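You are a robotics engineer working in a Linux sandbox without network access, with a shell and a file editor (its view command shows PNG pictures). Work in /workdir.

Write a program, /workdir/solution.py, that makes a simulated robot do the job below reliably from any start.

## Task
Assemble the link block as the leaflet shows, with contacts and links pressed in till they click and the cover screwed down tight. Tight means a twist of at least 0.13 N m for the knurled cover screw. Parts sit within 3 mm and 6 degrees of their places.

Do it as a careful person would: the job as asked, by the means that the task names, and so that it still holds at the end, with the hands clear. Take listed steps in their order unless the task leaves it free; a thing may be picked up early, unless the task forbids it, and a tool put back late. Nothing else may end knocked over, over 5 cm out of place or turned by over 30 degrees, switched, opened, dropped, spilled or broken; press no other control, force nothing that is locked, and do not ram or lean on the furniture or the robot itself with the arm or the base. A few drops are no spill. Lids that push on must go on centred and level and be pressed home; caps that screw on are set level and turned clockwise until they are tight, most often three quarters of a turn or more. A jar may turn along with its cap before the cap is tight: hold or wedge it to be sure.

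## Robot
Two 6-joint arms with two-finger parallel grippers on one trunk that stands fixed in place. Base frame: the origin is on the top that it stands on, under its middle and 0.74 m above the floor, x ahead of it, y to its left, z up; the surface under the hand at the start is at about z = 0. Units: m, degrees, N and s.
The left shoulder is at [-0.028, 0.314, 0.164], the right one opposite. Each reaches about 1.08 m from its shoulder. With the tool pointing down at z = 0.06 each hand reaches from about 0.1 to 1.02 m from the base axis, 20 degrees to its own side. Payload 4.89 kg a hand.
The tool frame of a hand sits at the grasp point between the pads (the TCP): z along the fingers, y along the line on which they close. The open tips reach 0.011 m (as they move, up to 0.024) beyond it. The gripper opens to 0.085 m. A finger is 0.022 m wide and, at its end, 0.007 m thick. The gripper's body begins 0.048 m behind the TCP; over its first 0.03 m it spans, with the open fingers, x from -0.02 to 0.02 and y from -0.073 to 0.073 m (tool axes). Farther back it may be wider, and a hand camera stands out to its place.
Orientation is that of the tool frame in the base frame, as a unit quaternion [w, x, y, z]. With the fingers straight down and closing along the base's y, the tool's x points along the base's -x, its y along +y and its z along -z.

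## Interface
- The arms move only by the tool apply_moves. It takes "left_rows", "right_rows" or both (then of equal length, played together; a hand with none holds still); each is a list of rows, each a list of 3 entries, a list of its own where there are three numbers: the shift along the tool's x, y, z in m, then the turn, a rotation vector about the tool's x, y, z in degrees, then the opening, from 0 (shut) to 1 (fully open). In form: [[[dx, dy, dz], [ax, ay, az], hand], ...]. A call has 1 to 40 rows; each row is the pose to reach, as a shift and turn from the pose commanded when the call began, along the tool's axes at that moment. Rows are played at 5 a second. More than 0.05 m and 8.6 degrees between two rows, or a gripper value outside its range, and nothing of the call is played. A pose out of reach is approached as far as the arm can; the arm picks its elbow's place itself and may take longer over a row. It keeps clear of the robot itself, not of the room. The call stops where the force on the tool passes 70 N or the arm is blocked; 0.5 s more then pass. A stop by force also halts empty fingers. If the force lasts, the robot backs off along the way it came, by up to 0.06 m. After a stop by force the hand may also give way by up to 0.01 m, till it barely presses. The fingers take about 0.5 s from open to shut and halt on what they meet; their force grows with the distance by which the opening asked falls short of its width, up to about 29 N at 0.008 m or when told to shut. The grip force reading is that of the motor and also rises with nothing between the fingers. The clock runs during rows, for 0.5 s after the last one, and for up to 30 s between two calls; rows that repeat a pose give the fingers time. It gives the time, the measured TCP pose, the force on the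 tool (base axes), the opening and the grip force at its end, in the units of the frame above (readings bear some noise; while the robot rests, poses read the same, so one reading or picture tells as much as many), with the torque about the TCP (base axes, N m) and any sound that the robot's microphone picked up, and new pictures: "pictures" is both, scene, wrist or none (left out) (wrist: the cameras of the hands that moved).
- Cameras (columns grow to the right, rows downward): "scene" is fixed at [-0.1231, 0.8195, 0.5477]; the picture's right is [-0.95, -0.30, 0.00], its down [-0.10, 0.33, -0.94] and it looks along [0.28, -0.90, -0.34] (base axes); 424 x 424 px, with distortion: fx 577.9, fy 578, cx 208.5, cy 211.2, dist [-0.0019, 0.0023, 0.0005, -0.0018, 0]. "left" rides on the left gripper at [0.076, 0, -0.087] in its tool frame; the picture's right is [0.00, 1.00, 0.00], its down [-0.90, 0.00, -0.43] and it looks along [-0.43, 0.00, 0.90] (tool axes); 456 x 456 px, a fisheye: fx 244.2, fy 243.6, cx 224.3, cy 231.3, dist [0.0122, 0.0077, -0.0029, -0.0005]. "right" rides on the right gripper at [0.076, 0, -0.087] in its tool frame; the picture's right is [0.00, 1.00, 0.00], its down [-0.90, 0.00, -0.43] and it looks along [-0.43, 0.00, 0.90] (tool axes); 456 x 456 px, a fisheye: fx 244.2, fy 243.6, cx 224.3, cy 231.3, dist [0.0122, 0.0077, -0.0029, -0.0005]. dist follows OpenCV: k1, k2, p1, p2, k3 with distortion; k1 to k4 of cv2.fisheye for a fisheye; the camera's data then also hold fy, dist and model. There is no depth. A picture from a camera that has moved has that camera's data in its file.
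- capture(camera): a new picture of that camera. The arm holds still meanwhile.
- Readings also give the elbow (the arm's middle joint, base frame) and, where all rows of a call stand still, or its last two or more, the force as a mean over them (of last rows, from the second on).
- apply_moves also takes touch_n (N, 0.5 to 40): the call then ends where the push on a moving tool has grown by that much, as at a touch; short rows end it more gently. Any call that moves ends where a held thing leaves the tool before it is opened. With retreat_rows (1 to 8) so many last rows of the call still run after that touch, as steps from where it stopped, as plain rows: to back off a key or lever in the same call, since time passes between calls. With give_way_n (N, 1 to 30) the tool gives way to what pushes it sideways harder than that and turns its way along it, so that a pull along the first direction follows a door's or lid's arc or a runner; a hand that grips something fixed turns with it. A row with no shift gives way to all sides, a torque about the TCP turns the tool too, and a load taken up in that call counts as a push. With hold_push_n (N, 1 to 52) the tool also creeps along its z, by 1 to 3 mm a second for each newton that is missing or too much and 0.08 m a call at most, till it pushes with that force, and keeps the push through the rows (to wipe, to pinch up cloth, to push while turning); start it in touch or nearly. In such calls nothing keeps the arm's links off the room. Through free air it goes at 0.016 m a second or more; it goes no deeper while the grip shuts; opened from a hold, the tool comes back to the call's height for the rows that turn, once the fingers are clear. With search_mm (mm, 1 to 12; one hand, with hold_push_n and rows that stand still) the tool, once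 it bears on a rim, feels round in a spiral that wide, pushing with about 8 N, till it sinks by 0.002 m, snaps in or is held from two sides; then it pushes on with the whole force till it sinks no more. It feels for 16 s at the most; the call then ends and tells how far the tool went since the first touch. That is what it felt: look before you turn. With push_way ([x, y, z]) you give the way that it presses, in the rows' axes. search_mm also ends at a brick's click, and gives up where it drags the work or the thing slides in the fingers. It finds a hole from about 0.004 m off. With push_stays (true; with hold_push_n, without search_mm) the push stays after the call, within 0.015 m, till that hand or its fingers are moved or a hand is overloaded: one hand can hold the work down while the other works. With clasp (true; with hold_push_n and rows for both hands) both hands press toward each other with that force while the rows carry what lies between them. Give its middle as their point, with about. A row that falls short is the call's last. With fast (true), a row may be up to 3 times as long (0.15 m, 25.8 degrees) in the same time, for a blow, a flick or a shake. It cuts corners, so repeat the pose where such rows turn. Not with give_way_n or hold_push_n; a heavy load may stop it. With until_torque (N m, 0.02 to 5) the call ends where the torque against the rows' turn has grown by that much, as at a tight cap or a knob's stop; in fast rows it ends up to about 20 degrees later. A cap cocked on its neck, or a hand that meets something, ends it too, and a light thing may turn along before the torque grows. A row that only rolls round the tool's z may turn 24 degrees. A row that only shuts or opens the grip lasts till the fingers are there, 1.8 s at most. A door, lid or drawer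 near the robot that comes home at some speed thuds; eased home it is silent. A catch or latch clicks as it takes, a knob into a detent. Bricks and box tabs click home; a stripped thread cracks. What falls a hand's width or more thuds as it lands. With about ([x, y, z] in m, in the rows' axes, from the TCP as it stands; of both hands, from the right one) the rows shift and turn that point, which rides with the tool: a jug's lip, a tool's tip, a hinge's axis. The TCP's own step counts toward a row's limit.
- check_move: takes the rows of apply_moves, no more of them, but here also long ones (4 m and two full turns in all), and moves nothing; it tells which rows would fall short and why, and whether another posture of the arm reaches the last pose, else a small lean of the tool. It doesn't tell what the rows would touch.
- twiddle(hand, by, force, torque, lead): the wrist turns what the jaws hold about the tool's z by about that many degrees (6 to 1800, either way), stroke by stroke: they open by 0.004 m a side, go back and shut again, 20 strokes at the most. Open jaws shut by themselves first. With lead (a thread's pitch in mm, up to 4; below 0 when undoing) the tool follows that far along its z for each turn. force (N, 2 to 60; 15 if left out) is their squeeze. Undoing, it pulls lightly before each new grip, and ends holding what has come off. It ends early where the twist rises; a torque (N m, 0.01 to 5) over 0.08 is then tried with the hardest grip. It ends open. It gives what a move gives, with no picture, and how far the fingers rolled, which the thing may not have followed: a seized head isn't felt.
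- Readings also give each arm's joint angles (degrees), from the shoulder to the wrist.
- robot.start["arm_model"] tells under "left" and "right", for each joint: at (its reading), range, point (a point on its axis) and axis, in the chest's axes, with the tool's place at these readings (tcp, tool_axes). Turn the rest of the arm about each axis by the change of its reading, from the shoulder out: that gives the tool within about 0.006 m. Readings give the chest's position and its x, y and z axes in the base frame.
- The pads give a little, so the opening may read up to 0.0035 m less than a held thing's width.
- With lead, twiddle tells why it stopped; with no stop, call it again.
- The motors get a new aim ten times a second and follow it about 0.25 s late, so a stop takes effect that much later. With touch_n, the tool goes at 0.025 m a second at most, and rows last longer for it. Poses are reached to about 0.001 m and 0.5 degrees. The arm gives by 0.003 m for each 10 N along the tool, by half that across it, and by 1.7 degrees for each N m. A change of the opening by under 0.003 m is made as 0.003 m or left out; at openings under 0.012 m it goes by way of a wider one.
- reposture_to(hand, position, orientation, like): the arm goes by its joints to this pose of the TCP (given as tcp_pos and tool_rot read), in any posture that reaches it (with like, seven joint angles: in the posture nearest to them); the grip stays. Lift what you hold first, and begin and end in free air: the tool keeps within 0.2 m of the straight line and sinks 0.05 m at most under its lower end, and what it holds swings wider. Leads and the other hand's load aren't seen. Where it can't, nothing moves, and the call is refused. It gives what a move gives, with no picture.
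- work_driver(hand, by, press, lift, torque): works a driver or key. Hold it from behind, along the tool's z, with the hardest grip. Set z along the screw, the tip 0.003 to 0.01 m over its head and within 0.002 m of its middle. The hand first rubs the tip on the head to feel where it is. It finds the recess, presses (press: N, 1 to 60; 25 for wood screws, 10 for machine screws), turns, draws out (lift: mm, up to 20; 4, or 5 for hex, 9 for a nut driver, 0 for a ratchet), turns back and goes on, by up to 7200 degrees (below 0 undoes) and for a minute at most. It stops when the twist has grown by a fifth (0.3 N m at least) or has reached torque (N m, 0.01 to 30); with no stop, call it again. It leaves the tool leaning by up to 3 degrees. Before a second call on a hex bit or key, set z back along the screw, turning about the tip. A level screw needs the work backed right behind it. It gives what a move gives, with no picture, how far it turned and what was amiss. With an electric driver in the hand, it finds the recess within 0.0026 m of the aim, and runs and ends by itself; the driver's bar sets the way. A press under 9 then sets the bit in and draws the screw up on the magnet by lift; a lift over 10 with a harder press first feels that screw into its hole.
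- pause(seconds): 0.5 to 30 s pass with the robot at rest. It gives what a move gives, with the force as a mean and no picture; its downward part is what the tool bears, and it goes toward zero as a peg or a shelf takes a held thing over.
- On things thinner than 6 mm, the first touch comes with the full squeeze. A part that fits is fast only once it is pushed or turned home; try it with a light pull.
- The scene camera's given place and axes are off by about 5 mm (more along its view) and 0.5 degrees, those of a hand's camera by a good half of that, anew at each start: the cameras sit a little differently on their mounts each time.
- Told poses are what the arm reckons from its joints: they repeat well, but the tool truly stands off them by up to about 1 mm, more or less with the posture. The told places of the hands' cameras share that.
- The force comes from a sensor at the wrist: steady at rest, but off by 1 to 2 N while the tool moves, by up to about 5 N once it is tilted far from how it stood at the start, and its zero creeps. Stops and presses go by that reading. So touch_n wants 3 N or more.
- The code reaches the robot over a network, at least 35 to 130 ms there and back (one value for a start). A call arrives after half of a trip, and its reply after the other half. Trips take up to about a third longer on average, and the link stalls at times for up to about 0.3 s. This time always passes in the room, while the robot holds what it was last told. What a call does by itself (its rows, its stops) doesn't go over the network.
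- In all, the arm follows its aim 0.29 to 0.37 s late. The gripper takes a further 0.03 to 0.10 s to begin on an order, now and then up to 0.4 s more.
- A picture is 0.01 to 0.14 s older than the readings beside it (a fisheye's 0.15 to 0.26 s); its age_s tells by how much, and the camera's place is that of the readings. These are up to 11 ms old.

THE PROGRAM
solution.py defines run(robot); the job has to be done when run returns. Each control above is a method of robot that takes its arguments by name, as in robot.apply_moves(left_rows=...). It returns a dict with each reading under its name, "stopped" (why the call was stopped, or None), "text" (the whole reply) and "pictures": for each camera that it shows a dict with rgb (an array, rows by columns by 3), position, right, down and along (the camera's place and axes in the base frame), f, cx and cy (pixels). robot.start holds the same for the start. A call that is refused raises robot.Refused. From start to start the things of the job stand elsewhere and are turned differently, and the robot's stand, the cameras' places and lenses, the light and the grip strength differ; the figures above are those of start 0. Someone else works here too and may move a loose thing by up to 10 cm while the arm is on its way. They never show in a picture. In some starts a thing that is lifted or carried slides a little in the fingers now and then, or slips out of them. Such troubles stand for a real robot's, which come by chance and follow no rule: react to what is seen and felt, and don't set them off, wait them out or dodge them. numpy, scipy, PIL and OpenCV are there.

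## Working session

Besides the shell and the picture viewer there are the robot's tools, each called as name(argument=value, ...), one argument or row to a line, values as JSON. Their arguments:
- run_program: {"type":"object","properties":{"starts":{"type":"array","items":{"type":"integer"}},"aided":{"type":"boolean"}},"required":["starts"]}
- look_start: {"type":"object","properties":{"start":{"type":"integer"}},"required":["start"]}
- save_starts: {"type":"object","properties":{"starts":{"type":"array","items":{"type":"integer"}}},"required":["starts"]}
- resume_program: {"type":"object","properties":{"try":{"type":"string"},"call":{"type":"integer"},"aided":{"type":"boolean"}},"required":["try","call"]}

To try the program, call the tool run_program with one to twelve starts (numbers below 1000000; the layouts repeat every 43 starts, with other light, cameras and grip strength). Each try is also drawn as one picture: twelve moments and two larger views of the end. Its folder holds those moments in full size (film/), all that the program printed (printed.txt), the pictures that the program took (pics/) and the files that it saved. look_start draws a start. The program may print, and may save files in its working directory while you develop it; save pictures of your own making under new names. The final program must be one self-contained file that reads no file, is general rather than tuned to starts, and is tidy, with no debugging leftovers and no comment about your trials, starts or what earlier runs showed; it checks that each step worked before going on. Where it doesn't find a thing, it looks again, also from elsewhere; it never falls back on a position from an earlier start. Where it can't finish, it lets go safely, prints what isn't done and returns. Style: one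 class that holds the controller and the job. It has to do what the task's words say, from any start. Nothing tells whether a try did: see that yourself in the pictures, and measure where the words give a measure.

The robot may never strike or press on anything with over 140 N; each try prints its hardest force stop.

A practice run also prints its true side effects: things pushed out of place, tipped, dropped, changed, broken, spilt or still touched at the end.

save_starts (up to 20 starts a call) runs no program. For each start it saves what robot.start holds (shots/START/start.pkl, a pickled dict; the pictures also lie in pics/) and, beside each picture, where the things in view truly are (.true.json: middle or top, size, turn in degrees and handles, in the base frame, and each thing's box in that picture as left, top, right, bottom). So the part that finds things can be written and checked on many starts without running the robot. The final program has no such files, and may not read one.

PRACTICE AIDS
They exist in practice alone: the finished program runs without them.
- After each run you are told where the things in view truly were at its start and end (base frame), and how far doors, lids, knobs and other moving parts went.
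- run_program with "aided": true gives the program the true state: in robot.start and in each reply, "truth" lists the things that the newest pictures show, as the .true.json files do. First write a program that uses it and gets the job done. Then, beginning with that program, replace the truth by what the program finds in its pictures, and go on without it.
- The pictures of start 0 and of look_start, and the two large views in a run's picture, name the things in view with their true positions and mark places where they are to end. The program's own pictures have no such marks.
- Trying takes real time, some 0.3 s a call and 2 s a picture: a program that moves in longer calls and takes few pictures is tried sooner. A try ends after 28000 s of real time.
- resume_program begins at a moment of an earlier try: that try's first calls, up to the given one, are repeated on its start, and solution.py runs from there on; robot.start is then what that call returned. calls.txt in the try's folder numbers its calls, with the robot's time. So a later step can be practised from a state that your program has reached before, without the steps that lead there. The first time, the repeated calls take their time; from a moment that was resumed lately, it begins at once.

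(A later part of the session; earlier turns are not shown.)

```bash
cd /workdir && ls -la . dev runs | head -100 && wc -l dev/final.py dev/tail.py
```

```text
.:
total 72
drwxr-xr-x  9 agent agent  4096 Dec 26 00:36 .
drwxr-xr-x 22 root  root   4096 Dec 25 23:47 ..
drwxr-xr-x  2 agent agent  4096 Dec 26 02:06 dev
drwxr-xr-x  2 agent agent  4096 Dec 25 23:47 pics
drwxr-xr-x 53 agent agent  4096 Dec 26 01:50 runs
drwxr-xr-x 42 agent agent  4096 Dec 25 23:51 shots
-rw-r--r--  1 agent agent 35646 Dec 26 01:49 solution.py
drwxr-xr-x  3 agent agent  4096 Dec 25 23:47 start0
drwxr-xr-x  2 agent agent  4096 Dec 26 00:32 tools
drwxr-xr-x  2 agent agent  4096 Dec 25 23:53 v

dev:
total 196
drwxr-xr-x 2 agent agent  4096 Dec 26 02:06 .
drwxr-xr-x 9 agent agent  4096 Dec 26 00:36 ..
-rw-r--r-- 1 agent agent  1140 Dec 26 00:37 cal.pkl
-rw-r--r-- 1 agent agent  1074 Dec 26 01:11 entry1.py
-rw-r--r-- 1 agent agent   931 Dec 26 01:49 entry2.py
-rw-r--r-- 1 agent agent  2868 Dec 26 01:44 entry3.py
-rw-r--r-- 1 agent agent 61075 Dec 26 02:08 final.py
-rw-r--r-- 1 agent agent 30493 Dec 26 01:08 final_v1.py
-rw-r--r-- 1 agent agent 31600 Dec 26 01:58 final_v2.py
-rw-r--r-- 1 agent agent  1653 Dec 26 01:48 lib.py
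-rw-r--r-- 1 agent agent   954 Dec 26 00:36 t1.py
-rw-r--r-- 1 agent agent  1218 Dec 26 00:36 t2.py
-rw-r--r-- 1 agent agent  1773 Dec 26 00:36 t3.py
-rw-r--r-- 1 agent agent  1769 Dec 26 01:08 t4.py
-rw-r--r-- 1 agent agent  1652 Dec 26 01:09 t5.py
-rw-r--r-- 1 agent agent  2445 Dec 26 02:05 t6.py
-rw-r--r-- 1 agent agent  1381 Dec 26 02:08 t7.py
-rw-r--r-- 1 agent agent  3115 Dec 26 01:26 tail.py
-rw-r--r-- 1 agent agent  8499 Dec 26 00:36 vis.py

runs:
total 212
drwxr-xr-x 53 agent agent 4096 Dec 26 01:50 .
drwxr-xr-x  9 agent agent 4096 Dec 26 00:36 ..
drwxr-xr-x  3 agent agent 4096 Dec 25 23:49 002_start1
drwxr-xr-x  4 agent agent 4096 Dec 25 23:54 004_start0
drwxr-xr-x  4 agent agent 4096 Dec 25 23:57 005_start0
drwxr-xr-x  4 agent agent 4096 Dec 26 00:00 006_start0
drwxr-xr-x  4 agent agent 4096 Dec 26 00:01 007_start0
drwxr-xr-x  4 agent agent 4096 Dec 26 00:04 008_start0
drwxr-xr-x  4 agent agent 4096 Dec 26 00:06 009_start0
drwxr-xr-x  4 agent agent 4096 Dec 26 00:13 010_start0
drwxr-xr-x  4 agent agent 4096 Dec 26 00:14 011_start1
drwxr-xr-x  4 agent agent 4096 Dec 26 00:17 012_start0
drwxr-xr-x  4 agent agent 4096 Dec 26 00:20 013_start0
drwxr-xr-x  4 agent agent 4096 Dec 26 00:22 014_start0
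drwxr-xr-x  4 agent agent 4096 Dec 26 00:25 015_start0
drwxr-xr-x  4 agent agent 4096 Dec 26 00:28 016_start0
drwxr-xr-x  4 agent agent 4096 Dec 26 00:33 017_start1
drwxr-xr-x  4 agent agent 4096 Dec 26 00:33 017_start12
drwxr-xr-x  4 agent agent 4096 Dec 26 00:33 017_start18
drwxr-xr-x  4 agent agent 4096 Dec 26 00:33 017_start23
drwxr-xr-x  4 agent agent 4096 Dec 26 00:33 017_start3
drwxr-xr-x  4 agent agent 4096 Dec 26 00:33 017_start7
drwxr-xr-x  4 agent agent 4096 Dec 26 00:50 018_start0
drwxr-xr-x  4 agent agent 4096 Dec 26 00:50 018_start1
drwxr-xr-x  4 agent agent 4096 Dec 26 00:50 018_start3
drwxr-xr-x  4 agent agent 4096 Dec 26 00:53 019_start0
drwxr-xr-x  4 agent agent 4096 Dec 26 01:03 020_start10
drwxr-xr-x  4 agent agent 4096 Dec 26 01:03 020_start2
drwxr-xr-x  4 agent agent 4096 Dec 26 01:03 020_start4
drwxr-xr-x  4 agent agent 4096 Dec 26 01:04 020_start5
drwxr-xr-x  4 agent agent 4096 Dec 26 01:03 020_start6
drwxr-xr-x  4 agent agent 4096 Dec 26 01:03 020_start7
drwxr-xr-x  4 agent agent 4096 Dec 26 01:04 020_start8
drwxr-xr-x  4 agent agent 4096 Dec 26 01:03 020_start9
drwxr-xr-x  4 agent agent 4096 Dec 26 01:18 021_start10
drwxr-xr-x  4 agent agent 4096 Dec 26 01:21 021_start11
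drwxr-xr-x  4 agent agent 4096 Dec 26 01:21 021_start13
drwxr-xr-x  4 agent agent 4096 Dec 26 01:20 021_start14
drwxr-xr-x  4 agent agent 4096 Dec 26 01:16 021_start15
drwxr-xr-x  4 agent agent 4096 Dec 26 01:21 021_start2
drwxr-xr-x  4 agent agent 4096 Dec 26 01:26 022_start13
drwxr-xr-x  4 agent agent 4096 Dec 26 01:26 023_start13
drwxr-xr-x  4 agent agent 4096 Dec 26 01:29 024_start13
drwxr-xr-x  4 agent agent 4096 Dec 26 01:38 025_start13
drwxr-xr-x  4 agent agent 4096 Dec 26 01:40 026_start14
drwxr-xr-x  4 agent agent 4096 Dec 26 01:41 027_start10
drwxr-xr-x  4 agent agent 4096 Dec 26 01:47 028_start16
drwxr-xr-x  4 agent agent 4096 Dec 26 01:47 028_start17
drwxr-xr-x  4 agent agent 4096 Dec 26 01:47 028_start19
drwxr-xr-x  4 agent agent 4096 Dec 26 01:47 028_start20
drwxr-xr-x  4 agent agent 4096 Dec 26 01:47 028_start21
drwxr-xr-x  4 agent agent 4096 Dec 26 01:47 028_start22
drwxr-xr-x  4 agent agent 4096 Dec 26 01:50 029_start20
 1140 dev/final.py
   44 dev/tail.py
 1184 total
```

```bash
cd /workdir && sed -n 1,420p dev/final.py
```

```text
"""Assembles the link block: contacts, links, barriers, cover and cover screws.

The left arm does the work and finds everything with its wrist camera; the right
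arm is folded out of its way. A thing's pose is (x, y, z, yaw), its frame has x
pointing away from the robot, and a hand pose is (x, y, z, yaw, lean) of the
point between the fingertips. Units are m, N and degrees.
"""
from itertools import product
from types import SimpleNamespace

import cv2
import numpy as np
from scipy.optimize import least_squares, linear_sum_assignment
from scipy.spatial.transform import Rotation

TIP = 0.0238                                  # fingertips beyond the TCP
CAMERA = np.array([0.076, 0, -0.087 - TIP])   # wrist camera from the fingertips, tool axes
CLEAR = 0.125                                 # fingertip height that clears all the work
HUB = np.array([0.27, -0.2, 0.15])            # free air over the middle of the kit
SLIDE = 0.014                                 # how far a part may have slid down in the fingers
FINE = 0.0006                                 # cell of the maps in which a loose part is measured

# The kit: places on the base and on the two trays.
SOCKETS = [(x, y) for x in (0.022, -0.022) for y in (0.04, 0, -0.04)]   # back row first
PHASES = {'red': (0, 0.04), 'yellow': (0, 0), 'blue': (0, -0.04)}
GROOVES = [(0, 0.02), (0, -0.02)]
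POSTS = [(0, 0.07), (0, -0.07)]
CONTACT_HOLES = [(x, y) for y in (-0.033, 0.033) for x in (0.06, 0, -0.06)]
LINK_SLOTS = [(-0.0526, y) for y in (0.046, 0, -0.046)]
BARRIER_SLOTS = [(0.0497, 0.046), (0.0497, 0.0038)]
SCREW_HOLES = [(0.0235, -0.0442), (0.0776, -0.0442)]

# Shapes, as solids stacked on the z axis: size in x and y, bottom, top, and whether it is round.
SHAPES = {'contact': [(0.012, 0.012, 0, 0.018, 1), (0.013, 0.0165, 0.018, 0.04, 0)],
          'link': [(0.064, 0.003, 0, 0.015, 0), (0.024, 0.014, 0.013, 0.03, 0)],
          'barrier': [(0.076, 0.003, 0, 0.042, 0)],
          'screw': [(0.006, 0.006, 0, 0.009, 1), (0.014, 0.014, 0.009, 0.0125, 1), (0.02, 0.02, 0.0125, 0.0235, 1)],
          'post': [(0.0135, 0.0135, 0.033, 0.073, 1)],
          'base': [(0.084, 0.164, 0, 0.033, 0)],
          'cover': [(0.054, 0.164, 0.022, 0.026, 0), (0.018, 0.018, 0.026, 0.041, 1)],
          'stand': [(0.06, 0.125, 0, 0.022, 0)],
          'contact tray': [(0.186, 0.130, 0, 0.016, 0)],
          'link tray': [(0.201, 0.136, 0, 0.016, 0)]}
TRAY_TOP = 0.016
COVER_RISE = 0.047   # from its stand to the posts
# How high the foot of each kind of part stands in its tray and in the block.
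FEET = {'contact': (0.004, 0.011), 'link': (0.008, 0.035), 'barrier': (0.006, 0.025), 'screw': (0.006, 0.0625)}
# Ways to hold each kind: the line on which the fingers close, the width, the stretch
# of z that they may touch, and the size across.
X, Y, Z = np.eye(3)
HOLDS = {'contact': [(X, 0.013, 0.018, 0.04, 0.022), (Y, 0.0165, 0.018, 0.04, 0.022), (Z, 0.04, 0.02, 0.02, 0.016)],
         'link': [(X, 0.024, 0.015, 0.03, 0.017), (Y, 0.014, 0.015, 0.03, 0.024), (X, 0.064, 0, 0.015, 0.015),
                  (Z, 0.03, 0.015, 0.015, 0.024)],
         'barrier': [(X, 0.076, 0, 0.042, 0.02), (Y, 0.003, 0.025, 0.042, 0.025), (Z, 0.042, 0.021, 0.021, 0.022)],
         'screw': [(X * np.cos(a) + Y * np.sin(a), 0.02, 0.0125, 0.0235, 0.014) for a in np.radians((0, 45, 90, 135))]
         + [(Z, 0.0235, 0.012, 0.012, 0.014)]}

# Colour, outline and height by which each thing is first picked out, and the widest gap in its colour.
OUTLINES = {'base': ('blue', (0.084, 0.164), 0.033, 0.048),
            'contact tray': ('green', (0.186, 0.130), 0.012, 0.008),
            'link tray': ('green', (0.201, 0.136), 0.012, 0.008),
            'cover': ('amber', (0.054, 0.164), 0.026, 0.028)}
OVERVIEWS = [(0.36, -0.2, 0.23, 0, 0), (0.34, -0.08, 0.28, 0, 0),
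             (0.34, -0.3, 0.24, 0, 0), (0.24, -0.2, 0.3, -90, 0)]

# Kinds of model edge, the mix of colours in which each one brightens outward, and
# whether it shows on a thing's near side (1), its far side (-1) or on both (0).
RIM, BROW, FOOT, HOLE, LINE, WARM_RIM, WARM_FOOT, KNOB = range(8)
CHANNELS = np.array([[0.33] * 3, [-0.6] * 3] + [[0.33] * 3] * 3 + [[-0.7, 0, 0.7]] * 2 + [[0.7, 0, -0.7]])
SIDES = np.array([-1, 1, 1, 0, 0, -1, 1, -1])


class LinkBlockAssembler:

    def __init__(self, robot):
        self.robot = robot
        self.state = robot.start
        self.opening = {'left': 0.3, 'right': 0.1}
        self.picture = None
        self.grey = None
        self.mount = np.zeros(6)
        self.level = 0.0
        self.models = self.edge_models()
        self.poses = {}
        self.raised = dict.fromkeys(OUTLINES, 0.0)
        self.clicked = False
        self.popped = False
        self.held = None
        self.parts = [SimpleNamespace(kind=kind, tray=tray, slot=slot, place=place, fitted=False)
                      for kind, tray, slots, places in (('contact', 'contact tray', CONTACT_HOLES, SOCKETS),
                                                        ('link', 'link tray', LINK_SLOTS, PHASES.values()),
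                                                        ('barrier', 'link tray', BARRIER_SLOTS, GROOVES),
                                                        ('screw', 'link tray', SCREW_HOLES, POSTS))
                      for slot, place in zip(slots, places)]
        self.random = np.random.default_rng(0)
        self.aim = {hand: self.tool(hand) for hand in self.opening}

    # ---------------------------------------------------------------- motion

    @staticmethod
    def attitude(yaw, lean):
        """Tool axes; a positive lean tips the wrist toward the camera's side."""
        return Rotation.from_euler('ZY', [yaw, 180 - lean], degrees=True).as_matrix()

    @staticmethod
    def turn(yaw):
        c, s = np.cos(np.radians(yaw)), np.sin(np.radians(yaw))
        return np.array([[c, -s], [s, c]])

    def tool(self, hand='left'):
        w, x, y, z = self.state[hand + '_tool_rot']
        return np.array(self.state[hand + '_tcp_pos']), Rotation.from_quat([x, y, z, w]).as_matrix()

    def here(self, hand='left'):
        tcp, axes = self.tool(hand)
        yaw = (np.degrees(np.arctan2(-axes[0, 1], axes[1, 1])) + 225) % 360 - 225
        return np.r_[tcp + axes[:, 2] * TIP, yaw, -np.degrees(np.arcsin(axes[2, 0]))]

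    def rows(self, path, opening, hand='left'):
        tcp, axes = self.aim[hand]
        rows = []
        for pose in path:
            goal = self.attitude(*pose[3:])
            shift = axes.T @ (pose[:3] - goal[:, 2] * TIP - tcp)
            swing = Rotation.from_matrix(axes.T @ goal).as_rotvec(degrees=True)
            rows.append([shift.tolist(), swing.tolist(), opening])
        return rows

    @staticmethod
    def line(start, goal, step, swing):
        way = np.asarray(goal) - start
        count = int(max(np.linalg.norm(way[:3]) / step, np.linalg.norm(way[3:]) / swing)) + 1
        return [start + way * (i + 1) / count for i in range(count)]

    def note(self, reply):
        self.state = reply
        self.picture = reply.get('pictures', {}).get('left')
        for line in reply['text'].split('\n'):
            if line.startswith('heard'):
                self.clicked = 'pop' not in line and (self.clicked or 'snap' in line)
                self.popped = self.popped or 'pop' in line
        return reply['stopped']

    def play(self, rows, hand='left', **options):
        """Plays rows and keeps track of the pose that the arm was last told."""
        stopped = self.note(self.robot.apply_moves(**{hand + '_rows': rows}, **options))
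        (tcp, axes), (real_tcp, real_axes) = self.aim[hand], self.tool(hand)
        way = axes @ rows[-1][0]
        if stopped and "row's line" in stopped:
            self.aim[hand] = tcp + way * ((real_tcp - tcp) @ way) / (way @ way), axes
        elif stopped or 'hold_push_n' in options:
            self.aim[hand] = real_tcp, real_axes
        else:
            tcp, axes = tcp + way, axes @ Rotation.from_rotvec(rows[-1][1], degrees=True).as_matrix()
            share = 0.25 if np.linalg.norm(way) > 0.005 and 'touch_n' not in options else 0
            self.aim[hand] = (tcp + share * (real_tcp - tcp),
                              Rotation.from_matrix(np.stack([axes, real_axes])).mean([1 - share, share]).as_matrix())
        if 'left the tool' in (stopped or '') and way.any() or self.held and self.state['left_opening'] < 0.0015:
            self.held = None
            raise LookupError('it slipped out of the fingers')
        return stopped

    def move(self, goal, look=False, step=0.045, hand='left'):
        """Goes to a hand pose through free air."""
        path = self.line(self.here(hand), goal, step, 8)
        while path:
            part, path = path[:20], path[20:]
            rest = [] if path else part[-1:] * (3 if look else 1)
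            options = {'pictures': 'wrist'} if look and not path else {}
            stopped = self.play(self.rows(part + rest, self.opening[hand], hand), hand, **options)
            if stopped:
                raise RuntimeError(f'the {hand} arm was stopped: {stopped}')

    def rise(self, height=CLEAR):
        pose = self.here()
        if pose[2] < height - 0.004:
            pose[2] = height
            self.move(pose, step=0.02)

    def travel(self, goal, look=True, height=CLEAR):
        """Goes up, across and down to a hand pose."""
        goal = np.array(goal, float)
        if np.abs(self.here() - goal)[:2].max() > 0.006 or np.abs(self.here() - goal)[3:].max() > 4:
            self.rise(height)
            if goal[2] < height - 0.004:
                self.move(np.r_[goal[:2], height, goal[3:]])
        self.move(goal, look)

    def feel(self, shift, force, step=0.004):
        """Shifts the hand until it meets that force; tells whether it did."""
        way = self.aim['left'][1].T @ shift
        count = min(int(np.linalg.norm(way) / step) + 1, 38)
        rows = [[(way * min(i + 1, count) / count).tolist(), [0, 0, 0], self.opening['left']]
                for i in range(count + 1)]
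        return bool(self.play(rows, touch_n=force))

    def lower(self, height, force, step=0.004):
        return self.feel([0, 0, height - self.here()[2]], force, step)

    def fingers(self, opening):
        self.opening['left'] = opening
        self.play([[[0, 0, 0], [0, 0, 0], opening]] * 2)
        return self.state['left_opening']

    def reaches(self, *poses):
        start, path = self.here(), []
        for pose in poses:
            path += self.line(start, pose, 0.1, 45)
            start = path[-1]
        return 'every row is in reach' in self.robot.check_move(left_rows=self.rows(path, 0.45))['text']

    # ---------------------------------------------------------------- vision

    @staticmethod
    def edge_models():
        """Edge points of each thing: x, y, z, outward normal and kind."""
        def box(centre, size, z, kind, margin=0.0025, pitch=0.004):
            points = []
            for axis in (0, 1):
                half = size[1 - axis] / 2 - margin
                for t in np.linspace(-half, half, int(2 * half / pitch) + 2) if half > 0 else ():
                    for normal in np.eye(2)[[axis, axis]] * [[1], [-1]]:
                        points.append([*(centre + normal * size[axis] / 2 + t * normal[::-1]), z, *normal, kind])
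            return points

        def ring(centre, diameter, z, kind):
            angles = np.linspace(0, 2 * np.pi, 20, endpoint=False)
            return [[*(centre + n * diameter / 2), z, *n, kind] for n in np.c_[np.cos(angles), np.sin(angles)]]

        def tray(size):
            return box((0, 0), size, 0.016, RIM, 0.008, 0.006) + box((0, 0), size, 0, FOOT, 0.008, 0.006)

        models = {
            'base': [box((0, 0), (0.0839, 0.1637), 0.033, kind, 0.005) for kind in (RIM, BROW)]
            + [ring(at, 0.006, 0.073, HOLE) + ring(at, 0.0135, 0.069, WARM_RIM) for at in POSTS]
            + [box(at, (0.0147, 0.018), 0.033, HOLE, 0.003) for at in SOCKETS]
            + [box(at, (0.077, 0.0048), 0.033, HOLE, 0.003, 0.005) for at in GROOVES],
            'contact tray': [tray((0.1858, 0.130))] + [ring(at, 0.0265, 0.016, LINE) for at in CONTACT_HOLES],
            'link tray': [tray((0.2012, 0.136))]
            + [box(at, (0.0686, 0.0186), 0.016, LINE) for at in LINK_SLOTS]
            + [box(at, (0.0809, 0.0078), 0.016, LINE, pitch=0.006) for at in BARRIER_SLOTS]
            + [ring(at, 0.0245, 0.016, LINE) for at in SCREW_HOLES],
            'cover': [box((0, 0), (0.0537, 0.1637), z, kind, 0.006) for z, kind in ((0.026, WARM_RIM), (0.022, WARM_FOOT))]
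            + [ring((0, 0), 0.018, 0.041, KNOB)]}
        return {name: np.vstack(parts) for name, parts in models.items()}

    def camera(self, picture=None, mount=None):
        """A picture with the camera's place corrected for how it sits on its mount."""
        picture = picture or self.picture
        mount = self.mount if mount is None else mount
        u, _, v = np.linalg.svd(np.stack([picture['right'], picture['down'], picture['along']], 1))
        return dict(picture, place=picture['position'] + u @ v @ mount[:3],
                    axes=u @ v @ Rotation.from_rotvec(mount[3:], degrees=True).as_matrix())

    @staticmethod
    def project(camera, points):
        x, y, z = np.moveaxis((points - camera['place']) @ camera['axes'], -1, 0)
        radius = np.hypot(x, y) + 1e-12
        angle = np.arctan2(radius, z)
        scale = angle * np.polyval([*camera['dist'][3::-1], 1], angle ** 2) / radius
        return np.stack([camera['cx'] + camera['f'] * x * scale, camera['cy'] + camera['fy'] * y * scale], -1)

    @staticmethod
    def in_sight(camera, pixels):
        """Whether pixels lie in the image circle and above the fingers."""
        u, v = pixels[..., 0] - camera['cx'], pixels[..., 1] - camera['cy']
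        return (np.hypot(u, v) < 255) & (np.abs(u) < 220) & (v > -227) & (v < 21)

    def colours(self, camera, pixels):
        """Colours at these pixels, with the bench as (1, 1, 1)."""
        pixels = pixels.astype(np.float32)
        return cv2.remap(camera['rgb'].astype(np.float32), pixels[..., 0], pixels[..., 1], cv2.INTER_CUBIC,
                         borderMode=cv2.BORDER_REPLICATE) / (1 if self.grey is None else self.grey)

    def top_view(self, centre, size, cell, yaw=0):
        """The newest picture laid onto a level plane: colours, what is in sight, and x, y."""
        camera = self.camera()
        spans = [np.arange(-int(s / cell / 2), int(s / cell / 2) + 1) * cell for s in size]
        xy = np.stack(np.meshgrid(*spans, indexing='ij'), -1) @ self.turn(yaw).T + centre[:2]
        pixels = self.project(camera, np.dstack([xy, np.full(xy.shape[:2], centre[2])]))
        return self.colours(camera, pixels), self.in_sight(camera, pixels), xy

    @staticmethod
    def likeness(image, colour):
        """From -1 to 1, how much each pixel has that colour."""
        r, g, b = np.moveaxis(np.log(np.maximum(image, 0) + 0.04), -1, 0)
        margins = {'green': (g - r - 0.12, g - b - 0.02), 'blue': (b - r - 0.25, b - g - 0.12),
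                   'amber': (r - b - 0.7, r - g - 0.25), 'brass': (r - b - 0.25, r - g), 'metal': (r - b - 0.25, 1),
                   'red': (r - g - 0.55, 0.4 + b - g), 'yellow': (g - b - 0.6, r - g)}
        return np.clip(np.minimum(*margins[colour]) * 10, -1, 1)

    def rectangles(self, score, size, cell, border, count):
        """The best places (row, column, yaw, score) for a rectangle with a clear border."""
        reach = int((np.hypot(*size) / 2 + border) / cell) + 2
        grid = np.stack(np.meshgrid(*[np.arange(-reach, reach + 1) * cell] * 2, indexing='ij'), -1)
        yaws, maps = np.arange(-90, 90, 3), []
        for yaw in yaws:
            gap = (np.abs(grid @ self.turn(yaw)) - np.array(size) / 2).max(-1)
            inside = np.clip(0.5 - gap / cell, 0, 1)
            kernel = inside * (1 + (gap > -border)) - (1 - inside) * (gap < border)
            maps.append(cv2.filter2D(score.astype(np.float32), -1, (kernel / np.abs(kernel).sum()).astype(np.float32),
                                     borderType=cv2.BORDER_CONSTANT))
        best, which, places = np.max(maps, 0), np.argmax(maps, 0), []
        for _ in range(count):
            i, j = np.unravel_index(best.argmax(), best.shape)
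            places.append((i, j, yaws[which[i, j]], best[i, j]))
            cv2.circle(best, (int(j), int(i)), int(0.7 * min(size) / cell), -1, -1)
        return places

    def placed(self, model, pose):
        return np.c_[model[:, :2] @ self.turn(pose[3]).T, model[:, 2]] + pose[:3]

    def profiles(self, camera, model, pose, reach):
        """Edge strength across each visible model point, in quarter pixels out to reach."""
        points = self.placed(model, pose)
        outward = np.c_[model[:, 3:5] @ self.turn(pose[3]).T, np.zeros(len(model))]
        pixels, kind = self.project(camera, points), model[:, 5].astype(int)
        facing = ((camera['place'] - points) * outward).sum(1) > 0
        shown = self.in_sight(camera, pixels) & (SIDES[kind] != np.where(facing, -1, 1))
        if shown.sum() < 25:
            return None
        points, outward, pixels, kind = points[shown], outward[shown], pixels[shown], kind[shown]
        along = self.project(camera, points + np.cross(outward, [0, 0, 1e-4])) - pixels
        along /= np.linalg.norm(along, axis=1, keepdims=True)
        normal = along[:, ::-1] * [-1, 1]
        normal *= np.sign((normal * (self.project(camera, points + outward * 1e-4) - pixels)).sum(1))[:, None]
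        across = pixels[:, None] + np.arange(-reach - 2, reach + 2.01, 0.25)[:, None] * normal[:, None]
        colour = sum(self.colours(camera, across + k * along[:, None]) for k in (-1.2, 0, 1.2)) / 3
        level = (colour * CHANNELS[kind][:, None]).sum(2)
        before, after = level[:, :-16], level[:, 16:]
        ridge = 2 * level[:, 8:-8] - np.maximum(before, after) - (before + after) / 2
        strength = np.where((kind == LINE)[:, None], ridge, level[:, 12:-4] - level[:, 4:-12])
        return model[shown], pixels, normal, strength

    def edges(self, camera, model, pose, reach):
        """The picture's edges next to the model's: points, pixels, normals, and how many were sought."""
        found = self.profiles(camera, model, pose, reach)
        if found is None:
            return None
        model, pixels, normal, strength = found
        peak = strength.argmax(1)
        inner = np.clip(peak, 1, strength.shape[1] - 2)
        a, b, c = (strength[np.arange(len(peak)), inner + k] for k in (-1, 0, 1))
        offset = (inner + np.clip(0.5 * (a - c) / np.minimum(a - 2 * b + c, -1e-9), -1, 1)) / 4 - reach
        clear = (peak == inner) & (b > 0.035)
        if clear.sum() < 15:
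            return None
        return model[clear], (pixels + offset[:, None] * normal)[clear], normal[clear], (model[:, 3:5] ** 2).sum(0)

    def misfit(self, camera, edges, pose):
        return ((self.project(camera, self.placed(edges[0], pose)) - edges[1]) * edges[2]).sum(1)

    def fit(self, name, pose):
        """Fits a thing's edges to the newest picture; gives its pose and the share that agree."""
        camera, model, pose = self.camera(), self.models[name], np.array(pose, float)
        height = pose[2]
        grid = np.stack(np.meshgrid(*[np.linspace(-1, 1, n) for n in (17, 17, 1, 9)]), -1).reshape(-1, 4)
        for span in np.array([[0.008, 0.008, 0, 4], [0.002, 0.002, 0, 1]]):
            found = self.profiles(camera, model, pose, 20)
            if found is None:
                return pose, 0
            votes = np.clip(found[3] / 0.1, 0, 1) ** 2 / 2 + np.clip(found[3] / 0.5, 0, 1)
            votes = cv2.GaussianBlur(votes, (0, 0), span[0] * 300, sigmaY=0.01)
            slopes = np.stack([self.misfit(camera, found, pose + d / 100) * 100 for d in np.diag(span)])
            index = np.clip(np.rint((grid @ slopes + 20) * 4).astype(int), 0, votes.shape[1] - 1)
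            pose += grid[votes[np.arange(len(votes)), index].sum(1).argmax()] * span
        for reach in (2, 1.5):
            found = self.edges(camera, model, pose, reach)
            if found is None:
                return pose, 0
            stiffness = 1e4 if name == 'cover' else 1000
            pose = least_squares(lambda p: np.r_[self.misfit(camera, found, p), [(p[2] - height) * stiffness] * 4],
                                 pose, loss='cauchy', f_scale=0.4, x_scale=[1e-3, 1e-3, 1e-3, 1]).x
        agree = np.abs(self.misfit(camera, found, pose)) < 0.8
        return pose, min((found[0][agree, 3:5] ** 2).sum(0) / (found[3] + 5))

    def search(self, name):
        """Looks for a thing all over the newest picture."""
        colour, size, z, gap = OUTLINES[name]
        image, shown, xy = self.top_view(np.array([0.32, -0.22, z + self.raised[name]]), (0.56, 0.8), 0.0025)
        disc = cv2.getStructuringElement(cv2.MORPH_ELLIPSE, (int(gap / 0.0025),) * 2)
        patches = cv2.morphologyEx(np.where(shown, self.likeness(image, colour), -1), cv2.MORPH_CLOSE, disc) * shown
        fits = [self.fit(name, [*xy[i, j], self.level + self.raised[name], yaw + flip])
                for i, j, yaw, score in self.rectangles(patches, size, 0.0025, 0.008, 2)
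                for flip in ((0, 180) if name == 'link tray' else (0,)) if score > 0.1]
        pose, share = max(fits, key=lambda f: f[1], default=(None, 0))
        self.log('search', name, pose, share)
        return pose if share > 0.32 else None

    def find(self, name):
        """Finds a thing anew, from one overview after another."""
        for overview in OVERVIEWS:
            self.travel(overview)
            if self.grey is None:
                image, shown, _ = self.top_view(np.array([0.3, -0.2, 0]), (0.36, 0.6), 0.004)
                light = image[shown].mean(1)
                self.grey = np.median(image[shown][light > np.median(light)], 0)
            pose = self.search(name)
            if pose is not None:
                self.poses[name] = pose
                return
        raise RuntimeError(f'the {name} was not found')

    def confirm(self, name):
        """Measures a thing in the newest picture; false if it has moved and had to be found anew."""
        known = self.poses[name]
        pose, share = self.fit(name, [*known[:2], self.level + self.raised[name], known[3]])
        self.log('confirm', name, pose, share)
        if share < 0.22 or np.abs(pose - known)[:2].max() > 0.005 or abs(pose[3] - known[3]) > 3:
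            self.find(name)
            return False
        self.poses[name] = pose
        return True

    def spot(self, name, at, z, yaw=0, lean=0):
        """The hand pose over a place on a thing."""
        pose = self.poses[name]
        return np.r_[pose[:2] + self.turn(pose[3]) @ at, pose[2] + z, pose[3] + yaw, lean]

    def hover(self, name, at, z, yaw=0, lean=0, height=CLEAR):
```

```bash
cd /workdir && sed -n 420,790p dev/final.py
```

```text
    def hover(self, name, at, z, yaw=0, lean=0, height=CLEAR):
        """Hovers over a place on a thing until the thing is seen to be there."""
        if name not in self.poses:
            self.find(name)
        for _ in range(5):
            self.travel(self.spot(name, at, z, yaw, lean), height=height)
            if self.confirm(name):
                return
        raise RuntimeError(f'the {name} could not be made out from close by')

    def under_camera(self, at, yaw, lean=0, short=0):
        """The place for the fingertips that brings the camera over a place, less so much."""
        offset = (self.attitude(yaw, lean) @ CAMERA)[:2]
        return at - offset * (1 - short / np.linalg.norm(offset))

    def calibrate(self):
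        """Finds how the camera sits on the hand, from views of the base on several sides."""
        for _ in range(3):
            self.find('base')
            views = []
            for yaw, lean, z, short in ((0, 0, 0.11, 0.03), (-180, 0, 0.11, 0.03), (-180, 25, 0.14, 0.12),
                                        (-90, 20, 0.11, 0.1), (0, -20, 0.11, 0)):
                self.travel(self.spot('base', self.under_camera((0, 0), yaw, lean, short), z, yaw, lean), height=z)
                pose, share = self.fit('base', self.poses['base'])
                if share > 0.4:
                    views.append((self.picture, self.edges(self.camera(), self.models['base'], pose, 1.5)))
            if len(views) < 5:
                continue

            def misfits(x):
                return [self.misfit(self.camera(picture, x[:6]), edges, x[6:]) for picture, edges in views]

            scale = np.array([0.006] * 3 + [0.6] * 3 + [1, 1, 0.003, 1000])
            x = least_squares(lambda x: np.concatenate(misfits(x) + [x / scale]), np.r_[self.mount, pose],
                              loss='cauchy', f_scale=0.4, x_scale=[1e-3] * 3 + [1] * 3 + [1e-3] * 3 + [1]).x
            self.log('calibrate', x, [np.median(np.abs(m)) for m in misfits(x)])
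            if max(np.median(np.abs(m)) for m in misfits(x)) < 0.7:
                self.mount, self.poses['base'], self.level = x[:6], x[6:], x[8]
                return
        raise RuntimeError('the camera could not be calibrated on the base')

    def fill(self, at, size):
        """Drops the edges of the base that a part now hides."""
        model = self.models['base']
        self.models['base'] = model[(np.abs(model[:, :2] - at) > np.array(size) / 2).any(1) | (model[:, 5] != HOLE)]

    def log(self, *a):
        pass

    # -------------------------------------------------------------- handling

    def take(self, goal, width, opening, slack=0.0018):
        """Lowers the open hand from its hover, grips a thing of that width and lifts it."""
        self.opening['left'] = opening
        self.move(np.r_[goal[:2], self.here()[2], goal[3:]])
        blocked = self.lower(goal[2], 6) and self.here()[2] > goal[2] + 0.003
        if blocked or abs(self.fingers(0) - width) > min(slack, width / 2):
            self.fingers(opening)
            raise LookupError('the fingers missed it')
        self.held = goal, opening
        self.feel([0, 0, 0.02], 15)
        self.rise()

    def release(self, opening):
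        self.held = None
        self.fingers(opening)

    def insert(self, goal, depth, force):
        """Lowers the held part into a place so deep, feeling for the way in; tells whether it is in."""
        self.move(goal + [0, 0, depth + SLIDE, 0, 0], step=0.02)
        self.lower(goal[2] - 0.006, min(force, 8), 0.003)
        caught = False
        if self.here()[2] > goal[2] + depth / 2:
            caught = 'it sank' in (self.play([[[0, 0, 0], [0, 0, 0], 0]] * 3, hold_push_n=max(force, 9), search_mm=6,
                                             push_way=(self.tool()[1].T @ [0, 0, -1]).tolist()) or '')
        self.log('insert', self.here() - goal, self.clicked, caught)
        return self.here()[2] < goal[2] + (SLIDE if caught else depth / 2)

    def put_back(self):
        """Sets the held part down where it was taken from."""
        goal, opening = self.held
        self.travel(goal + [0, 0, 0.04, 0, 0], look=False)
        self.insert(goal, 0.008, 5)
        self.release(opening)
        self.rise()

    def install(self, name, at, z, lean, depth, force, view):
        """Carries the held part to its place on a thing and lets go of it there."""
        yaw = 0 if name == 'base' and not any(at) else -90
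        for _ in range(3):
            self.hover(name, np.add(at, view[:2]), view[2], yaw, lean)
            goal = self.spot(name, at, z, yaw, lean)
            self.move(np.r_[goal[:2], self.here()[2], goal[3:]])
            if self.insert(goal, depth, force):
                return self.release(self.held[1])
            self.rise()
        self.put_back()
        raise LookupError('it does not go in')

    def press(self, at, top, force):
        """Presses on a part of the block with shut fingertips; gives how far it stands proud."""
        goal = self.spot('base', at, top, -90)
        above = goal + [0, 0, 0.016, 0, 0]
        self.rise(above[2])
        self.opening['left'] = 0
        self.move(above)
        self.lower(goal[2] - 0.014, force, 0.002)
        proud = self.here()[2] - goal[2]
        self.log('press', proud, self.clicked)
        self.move(above, step=0.01)
        return proud

    def click_home(self, part):
        top = FEET[part.kind][1] + SHAPES[part.kind][-1][3]
        for force in (30, 40):
            proud = self.press(part.place, top, force)
            if self.clicked and proud < 0.0025:
                break
        if abs(proud) > 0.0028:
            raise LookupError('it is not home')

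    # --------------------------------------------- a part that has gone astray

    @staticmethod
    def corners(kind):
        """The corners of each solid of a shape, eight round for a round one."""
        angles = np.radians(np.arange(22.5, 360, 45))
        outlines = np.array([[-1, -1], [-1, 1], [1, 1], [1, -1]] * 2), 1.04 * np.c_[np.cos(angles), np.sin(angles)]
        return np.array([[(*(point * (x, y) / 2), z) for point in outlines[shape] for z in (bottom, top)]
                         for x, y, bottom, top, shape in SHAPES[kind]])

    def frame(self, name, at=(0, 0), z=0, yaw=0):
        """The axes and origin of a shape that stands upright on a thing."""
        spot = self.spot(name, at, z, yaw)
        return Rotation.from_euler('z', spot[3], degrees=True).as_matrix(), spot[:3]

    def solids(self, kind, frame):
        return list(self.corners(kind) @ frame[0].T + frame[1])

    def things(self, *names):
        return [solid for name in names for solid in self.solids(name, self.frame(name))]

    def seats(self, part):
        """A part's frames in its tray and in the block."""
        in_tray, in_block = FEET[part.kind]
        return self.frame(part.tray, part.slot, in_tray), self.frame('base', part.place, in_block)

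    def standing(self, but):
        """The solids of the cover, the posts and all parts but one."""
        return sum([self.solids('post', self.frame('base', at)) for at in POSTS]
                   + [self.solids(part.kind, self.seats(part)[part.fitted]) for part in self.parts if part is not but],
                   self.things('cover'))

    def bounds(self):
        """How far the kit reaches ahead, to the right and to the left."""
        corners = np.vstack(self.things('base', 'contact tray', 'link tray'))
        return self.things('base')[0][:, 0].max() + 0.01, corners[:, 1].min(), corners[:, 1].max()

    @staticmethod
    def paint(image, outlines, value):
        """Fills the hull of each set of (row, column) points."""
        for points in outlines:
            hull = cv2.convexHull(np.rint(points[:, ::-1] * 16).astype(np.int32))
            cv2.fillConvexPoly(image, hull, value, shift=4)
        return image

    def relief(self, solids):
        """A function that gives the height of bench, trays, base and these solids under any points."""
        heights, corner = np.full((1000, 1100), self.level, np.float32), np.array([-0.1, -0.7])
        solids = solids + self.things('base', 'contact tray', 'link tray', 'stand')
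        for solid in sorted(solids, key=lambda solid: solid[:, 2].max()):
            self.paint(heights, [(solid[:, :2] - corner) * 1000], float(solid[:, 2].max()))

        def height(points):
            cells = np.clip(np.rint((points[..., :2] - corner) * 1000).astype(int), 0, (999, 1099))
            return heights[cells[..., 0], cells[..., 1]]
        return height

    def evidence(self, part, centre, size, cell):
        """Where the newest picture shows the part's colours (1), shows others (-1) or may hide it (0).

        Also gives a function that finds points in that map, and the map's x, y."""
        image, shown, xy = self.top_view(np.r_[centre[:2], TRAY_TOP], size, cell)
        eye = self.camera()['place']

        def cells(points):
            spread = (eye[2] - TRAY_TOP) / (eye[2] - points[..., 2:])
            return (eye[:2] + (points[..., :2] - eye[:2]) * spread - xy[0, 0]) / cell

        def covered(solids, margin):
            mask = self.paint(np.zeros(shown.shape, np.uint8), map(cells, solids), 1)
            return cv2.dilate(mask, np.ones((2 * round(margin / cell) + 1,) * 2)) > 0

        image = cv2.GaussianBlur(image, (0, 0), 0.7)
        light = image.mean(-1)
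        if part.kind == 'barrier':
            tint = np.ptp(np.log(np.maximum(image, 0) + 0.04), axis=-1)
            bench = np.float32(shown & ~covered(self.things('base', 'contact tray', 'link tray'), 0))
            around = [cv2.blur(layer, (int(0.12 / cell),) * 2) + 1e-6 for layer in (np.float32(light) * bench, bench)]
            score = np.clip(np.minimum(2 - tint * 10, np.where(bench, light * around[1] / around[0] * 10 - 12.2,
                                                               light * 10 - 2)), -1, 1) * (1 - 0.55 * bench)
        else:
            score = np.maximum(self.likeness(image, 'metal'), np.clip(light * 10 - 14.5, -1, 1))
            if part.kind == 'contact':
                score = cv2.morphologyEx(score, cv2.MORPH_CLOSE, np.ones((int(0.005 / cell),) * 2))
            if part.kind == 'link':
                score = np.maximum(score, np.minimum(self.likeness(image, 'blue'), ~covered(self.things('base'), 0.003)))
        return (score * (shown & ~covered(self.standing(part), 3 * cell))).astype(np.float32), cells, xy

    def settle(self, part, views, guess):
        """Fits a part's silhouette to several views; gives its frame and how well it fits."""
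        middle = np.array([0, 0, SHAPES[part.kind][-1][3] / 2])
        corners = self.corners(part.kind) - middle
        area = np.ptp(corners, axis=1)[:, 0] @ np.ptp(corners, axis=1)[:, 2] / FINE ** 2
        ground = self.relief([])

        def rate(poses):
            axes = Rotation.from_rotvec(poses[:, 3:]).as_matrix()
            points = np.einsum('nij,skj->nski', axes, corners) + poses[:, None, None, :3]
            floor = ground(points)
            gap = (points[..., 2] - floor).min((1, 2))
            for _, seat in self.seats(part):
                seated = np.linalg.norm((poses[:, :3] - axes @ middle - seat)[:, :2], axis=1) < 0.006
                gap = np.where(seated, np.minimum(points[..., 2].min((1, 2)) - seat[2], np.maximum(gap, 0)), gap)
            points[..., 2] = np.maximum(points[..., 2], floor)
            match = np.mean([[cv2.sumElems(score * self.paint(np.zeros(score.shape, np.uint8), outlines, 1))[0]
                              for outlines in cells(points)] for score, cells, _ in views], 0) / area
            flat = np.exp((np.abs(axes[:, 2]).max(1) - 1) / 0.005)
            return match - 0.08 * np.tanh(np.abs(gap) / 0.004) + 15 * np.minimum(gap, 0) + 0.05 * flat

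        places = np.c_[self.random.uniform(-0.025, 0.025, (8000, 2)) + guess, self.random.uniform(0, 0.08, 8000)]
        support = sum(cv2.remap(cv2.GaussianBlur(np.maximum(score, 0), (0, 0), middle[2] / 2 / FINE),
                                *cells(places[None]).astype(np.float32).T[::-1], cv2.INTER_LINEAR)
                      for score, cells, _ in views)
        poses = np.c_[self.random.normal(0, 0.005, (3000, 3)) + places[support.argmax()],
                      Rotation.random(3000, self.random).as_rotvec()]
        scores = rate(poses)
        for count, size in zip(np.geomspace(100, 4, 30).astype(int), np.geomspace(1, 0.05, 30)):
            steps = self.random.normal(0, size, (count * 14, 6)) * (self.random.random((count * 14, 6)) < 0.5)
            steps[::14] = 0
            poses = np.repeat(poses[np.argsort(-scores)[:count]], 14, 0)
            turns = Rotation.from_rotvec(poses[:, 3:]) * Rotation.from_rotvec(steps[:, 3:] * 0.5)
            poses = np.c_[poses[:, :3] + steps[:, :3] * 0.005, turns.as_rotvec()]
            scores = rate(poses).reshape(count, 14)
            poses, scores = poses.reshape(count, 14, 6)[np.arange(count), scores.argmax(1)], scores.max(1)
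        best = poses[scores.argmax()]
        axes = Rotation.from_rotvec(best[3:]).as_matrix()
        return (axes, best[:3] - axes @ middle), scores.max()

    def look_at(self, spot, offset, z):
        """Takes a picture of a spot, with the camera as near to that offset from it as it can be."""
        ahead, right, _ = self.bounds()
        view = np.r_[self.under_camera(spot + offset, -90, 20), z, -90, 20]
        view[:2] = np.clip(view[:2], (0.1, right + 0.03), (ahead, 0.1))
        for _ in range(8):
            if self.reaches(view + [0, 0, 0.02, 0, 0], view):
                break
            view[:2] += (HUB[:2] - view[:2]) / 6
        self.travel(view, height=min(z, CLEAR))

    def locate(self, part, near):
        """Finds a part wherever it lies, trying what is nearest first."""
        self.opening['left'] = 0
        size = (2 * np.abs(self.corners(part.kind)).max() + 0.06,) * 2
        tried = []
        for overview in [None] + OVERVIEWS:
            self.travel(overview) if overview else self.look_at(near, (0, 0.06), 0.17)
            score, _, xy = self.evidence(part, (0.32, -0.22), (0.6, 0.72), 0.0015)
            patches = cv2.morphologyEx((score > 0).astype(np.uint8), cv2.MORPH_OPEN, np.ones((3, 3)))
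            _, _, stats, middles = cv2.connectedComponentsWithStats(patches)
            spots = [xy[int(row), int(column)] for (column, row), area in zip(middles[1:], stats[1:, 4]) if area > 30]
            spots = [spot for spot in spots if all(np.linalg.norm(spot - other) > 0.02 for other in tried)]
            for spot in sorted(spots, key=lambda spot: np.linalg.norm(spot - near))[:2]:
                views = []
                for offset in ((-0.11, 0.04), (0, 0.13), (0.11, 0.04)):
                    self.look_at(spot, offset, 0.11)
                    views.append(self.evidence(part, spot, size, FINE))
                frame, match = self.settle(part, views, spot)
                self.log('locate', spot, frame[1], frame[0][:, 2], frame[0][:, 0], match)
                if match > 0.28:
                    return frame
                tried.append(spot)
        raise RuntimeError(f'a {part.kind} that went astray was not found')

    @staticmethod
    def retraction(width):
        """How far the fingertips stand back when they are so far apart."""
        return 0.0128 * (max(width - 0.012, 0) / 0.073) ** 2

    def hand_points(self, width):
        """Points on the outside of the hand as it opens from a grip so wide: tool axes, from the fingertips."""
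        side, end, points = width / 2, self.retraction(width), []
        for xs, ys, backs, pitch in (((-0.011, 0.011), (side + 0.001, side + 0.012), (end, end + 0.007), 0.003),
                                     ((-0.011, 0.011), (side + 0.001, side + 0.02), (end + 0.007, 0.04), 0.004),
                                     ((-0.02, 0.02), (side, side + 0.035), (0.04, 0.06), 0.005),
                                     ((-0.02, 0.02), (0, 0.073), (0.06, 0.102), 0.006),
                                     ((-0.04, 0.04), (0, 0.04), (0.102, 0.3), 0.01),
                                     ((0.06, 0.092), (0, 0.016), (0.104, 0.14), 0.006)):
            grid = np.stack(np.meshgrid(*[np.linspace(a, b, int((b - a) / pitch) + 2) for a, b in (xs, ys, backs)],
                                        indexing='ij'), -1)
            points += [face.reshape(-1, 3) * (1, sign, -1) for face in (grid[0], grid[-1], grid[:, :, 0])
                       for sign in (1, -1)]
        return np.vstack(points)

    def clearance(self, part, width, own=(), lying=None):
        """A function that tells how much higher a hand pose has to be to touch nothing.

        Beyond the kit, only the room about a part that lies there counts as free."""
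        height, points = self.relief(self.standing(part) + list(own)), self.hand_points(width)
        margins = 0.0007 - 0.04 * (points[:, 2] + self.retraction(width))
        ahead, right, left = self.bounds()
        if lying is not None:
            x, y, _ = np.vstack(self.solids(part.kind, lying)).T
            ahead, right, left = max(ahead, x.max() + 0.025), min(right, y.min()), max(left, y.max() + 0.025)

        def shortfall(pose):
            world = points @ self.attitude(*pose[3:]).T + pose[:3]
            x, y, z = world.T
            beyond = np.maximum.reduce([(x - ahead) * 3, (y < right - 0.004) * 0.5, (y > left) * 0.09])
            lean = np.radians(abs(pose[4]))
            wrist = pose[2] + 0.266 * np.cos(lean) - 0.1 * np.sin(lean)
            return max((np.maximum(height(world), np.where(beyond > 0, beyond, -1)) + margins - z).max(), 0.117 - wrist, 0)
        return shortfall

    def grips(self, part, frame):
        """Clear ways to grip a part as it lies, and how each would hold it once the fingers have squared it."""
        axes, origin = frame
        if part.kind == 'screw' and abs(axes[2, 2]) < 0.95:
            axes = axes @ Rotation.from_euler('z', np.arctan2(-axes[2, 0], axes[2, 1])).as_matrix()
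        grips, skews = [], (0, 22, -22, 45, -45)[:5 if part.kind == 'screw' else 3]
        for (way, width, bottom, top, girth), skew in product(HOLDS[part.kind], skews):
            closing = axes @ way
            yaw = np.degrees(np.arctan2(-closing[0], closing[1])) + skew
            squaring = Rotation.align_vectors([self.attitude(yaw, 0)[:, 1]], [closing])[0]
            span = width * np.cos(squaring.magnitude()) + girth * np.sin(squaring.magnitude())
            if abs(closing[2]) > 0.55 or span > 0.08:
                continue
            held = squaring.as_matrix() @ axes
            foot = origin + (axes - held)[:, 2] * (bottom + top) / 2
            line = foot + np.outer(np.linspace(bottom, top, 15), held[:, 2])
            wider = [solid for solid in self.solids(part.kind, frame) if np.ptp(solid @ closing) > width + 0.003]
            shortfall, end = self.clearance(part, max(span, width), wider, frame), self.retraction(width)
            for flip, lean, z in product((0, 180), range(-50, 46, 5), np.arange(bottom, top + 0.005, 0.004)):
                tool = self.attitude(yaw + flip, lean)
                pose = np.r_[foot + held[:, 2] * z + tool[:, 2] * (end + 0.004), (yaw + flip + 225) % 360 - 225, lean]
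                pose[2] += shortfall(pose)
                x, _, along = ((line - pose[:3]) @ tool).T
                inside = np.clip(np.minimum(0.011 - np.abs(x), -along - end) / 0.003, 0, 1)
                firmness = min(inside.mean() * max(top - bottom, 0.008) / 0.01, 1)
                if firmness > 0.3:
                    grips.append(SimpleNamespace(pose=pose, width=width, opening=min((span + 0.01) / 0.085, 1), skew=skew,
                                                 merit=firmness - squaring.magnitude() - lean ** 2 / 20000,
                                                 axes=tool.T @ held, foot=tool.T @ (foot - pose[:3])))
        return grips

    def transfers(self, part, grips, targets, allowance):
        """Grips that can bring a part to within so much above one of these frames, best first, with the end pose."""
        options, shortfalls = [], {}
        for grip, (target, origin) in product(grips, targets):
            tool = target @ grip.axes.T
            lean = np.degrees(np.arctan2(-tool[2, 0], -tool[2, 2]))
            if abs(tool[2, 1]) < 0.05 and -55 < lean < 50:
                yaw = (np.degrees(np.arctan2(-tool[0, 1], tool[1, 1])) + 225) % 360 - 225
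                end = np.r_[origin - tool @ grip.foot, yaw, np.clip(lean, -50, 45)]
                merit = grip.merit - lean ** 2 / 20000 - abs(yaw - grip.pose[3]) / 2000 + min(target[2, 2], 0)
                options.append((merit + self.random.normal(0, 0.03), grip, end))
        for _, grip, end in sorted(options, key=lambda option: -option[0]):
            if grip.width not in shortfalls:
                shortfalls[grip.width] = self.clearance(part, grip.width)
            lift = shortfalls[grip.width](end)
            if lift <= allowance:
```

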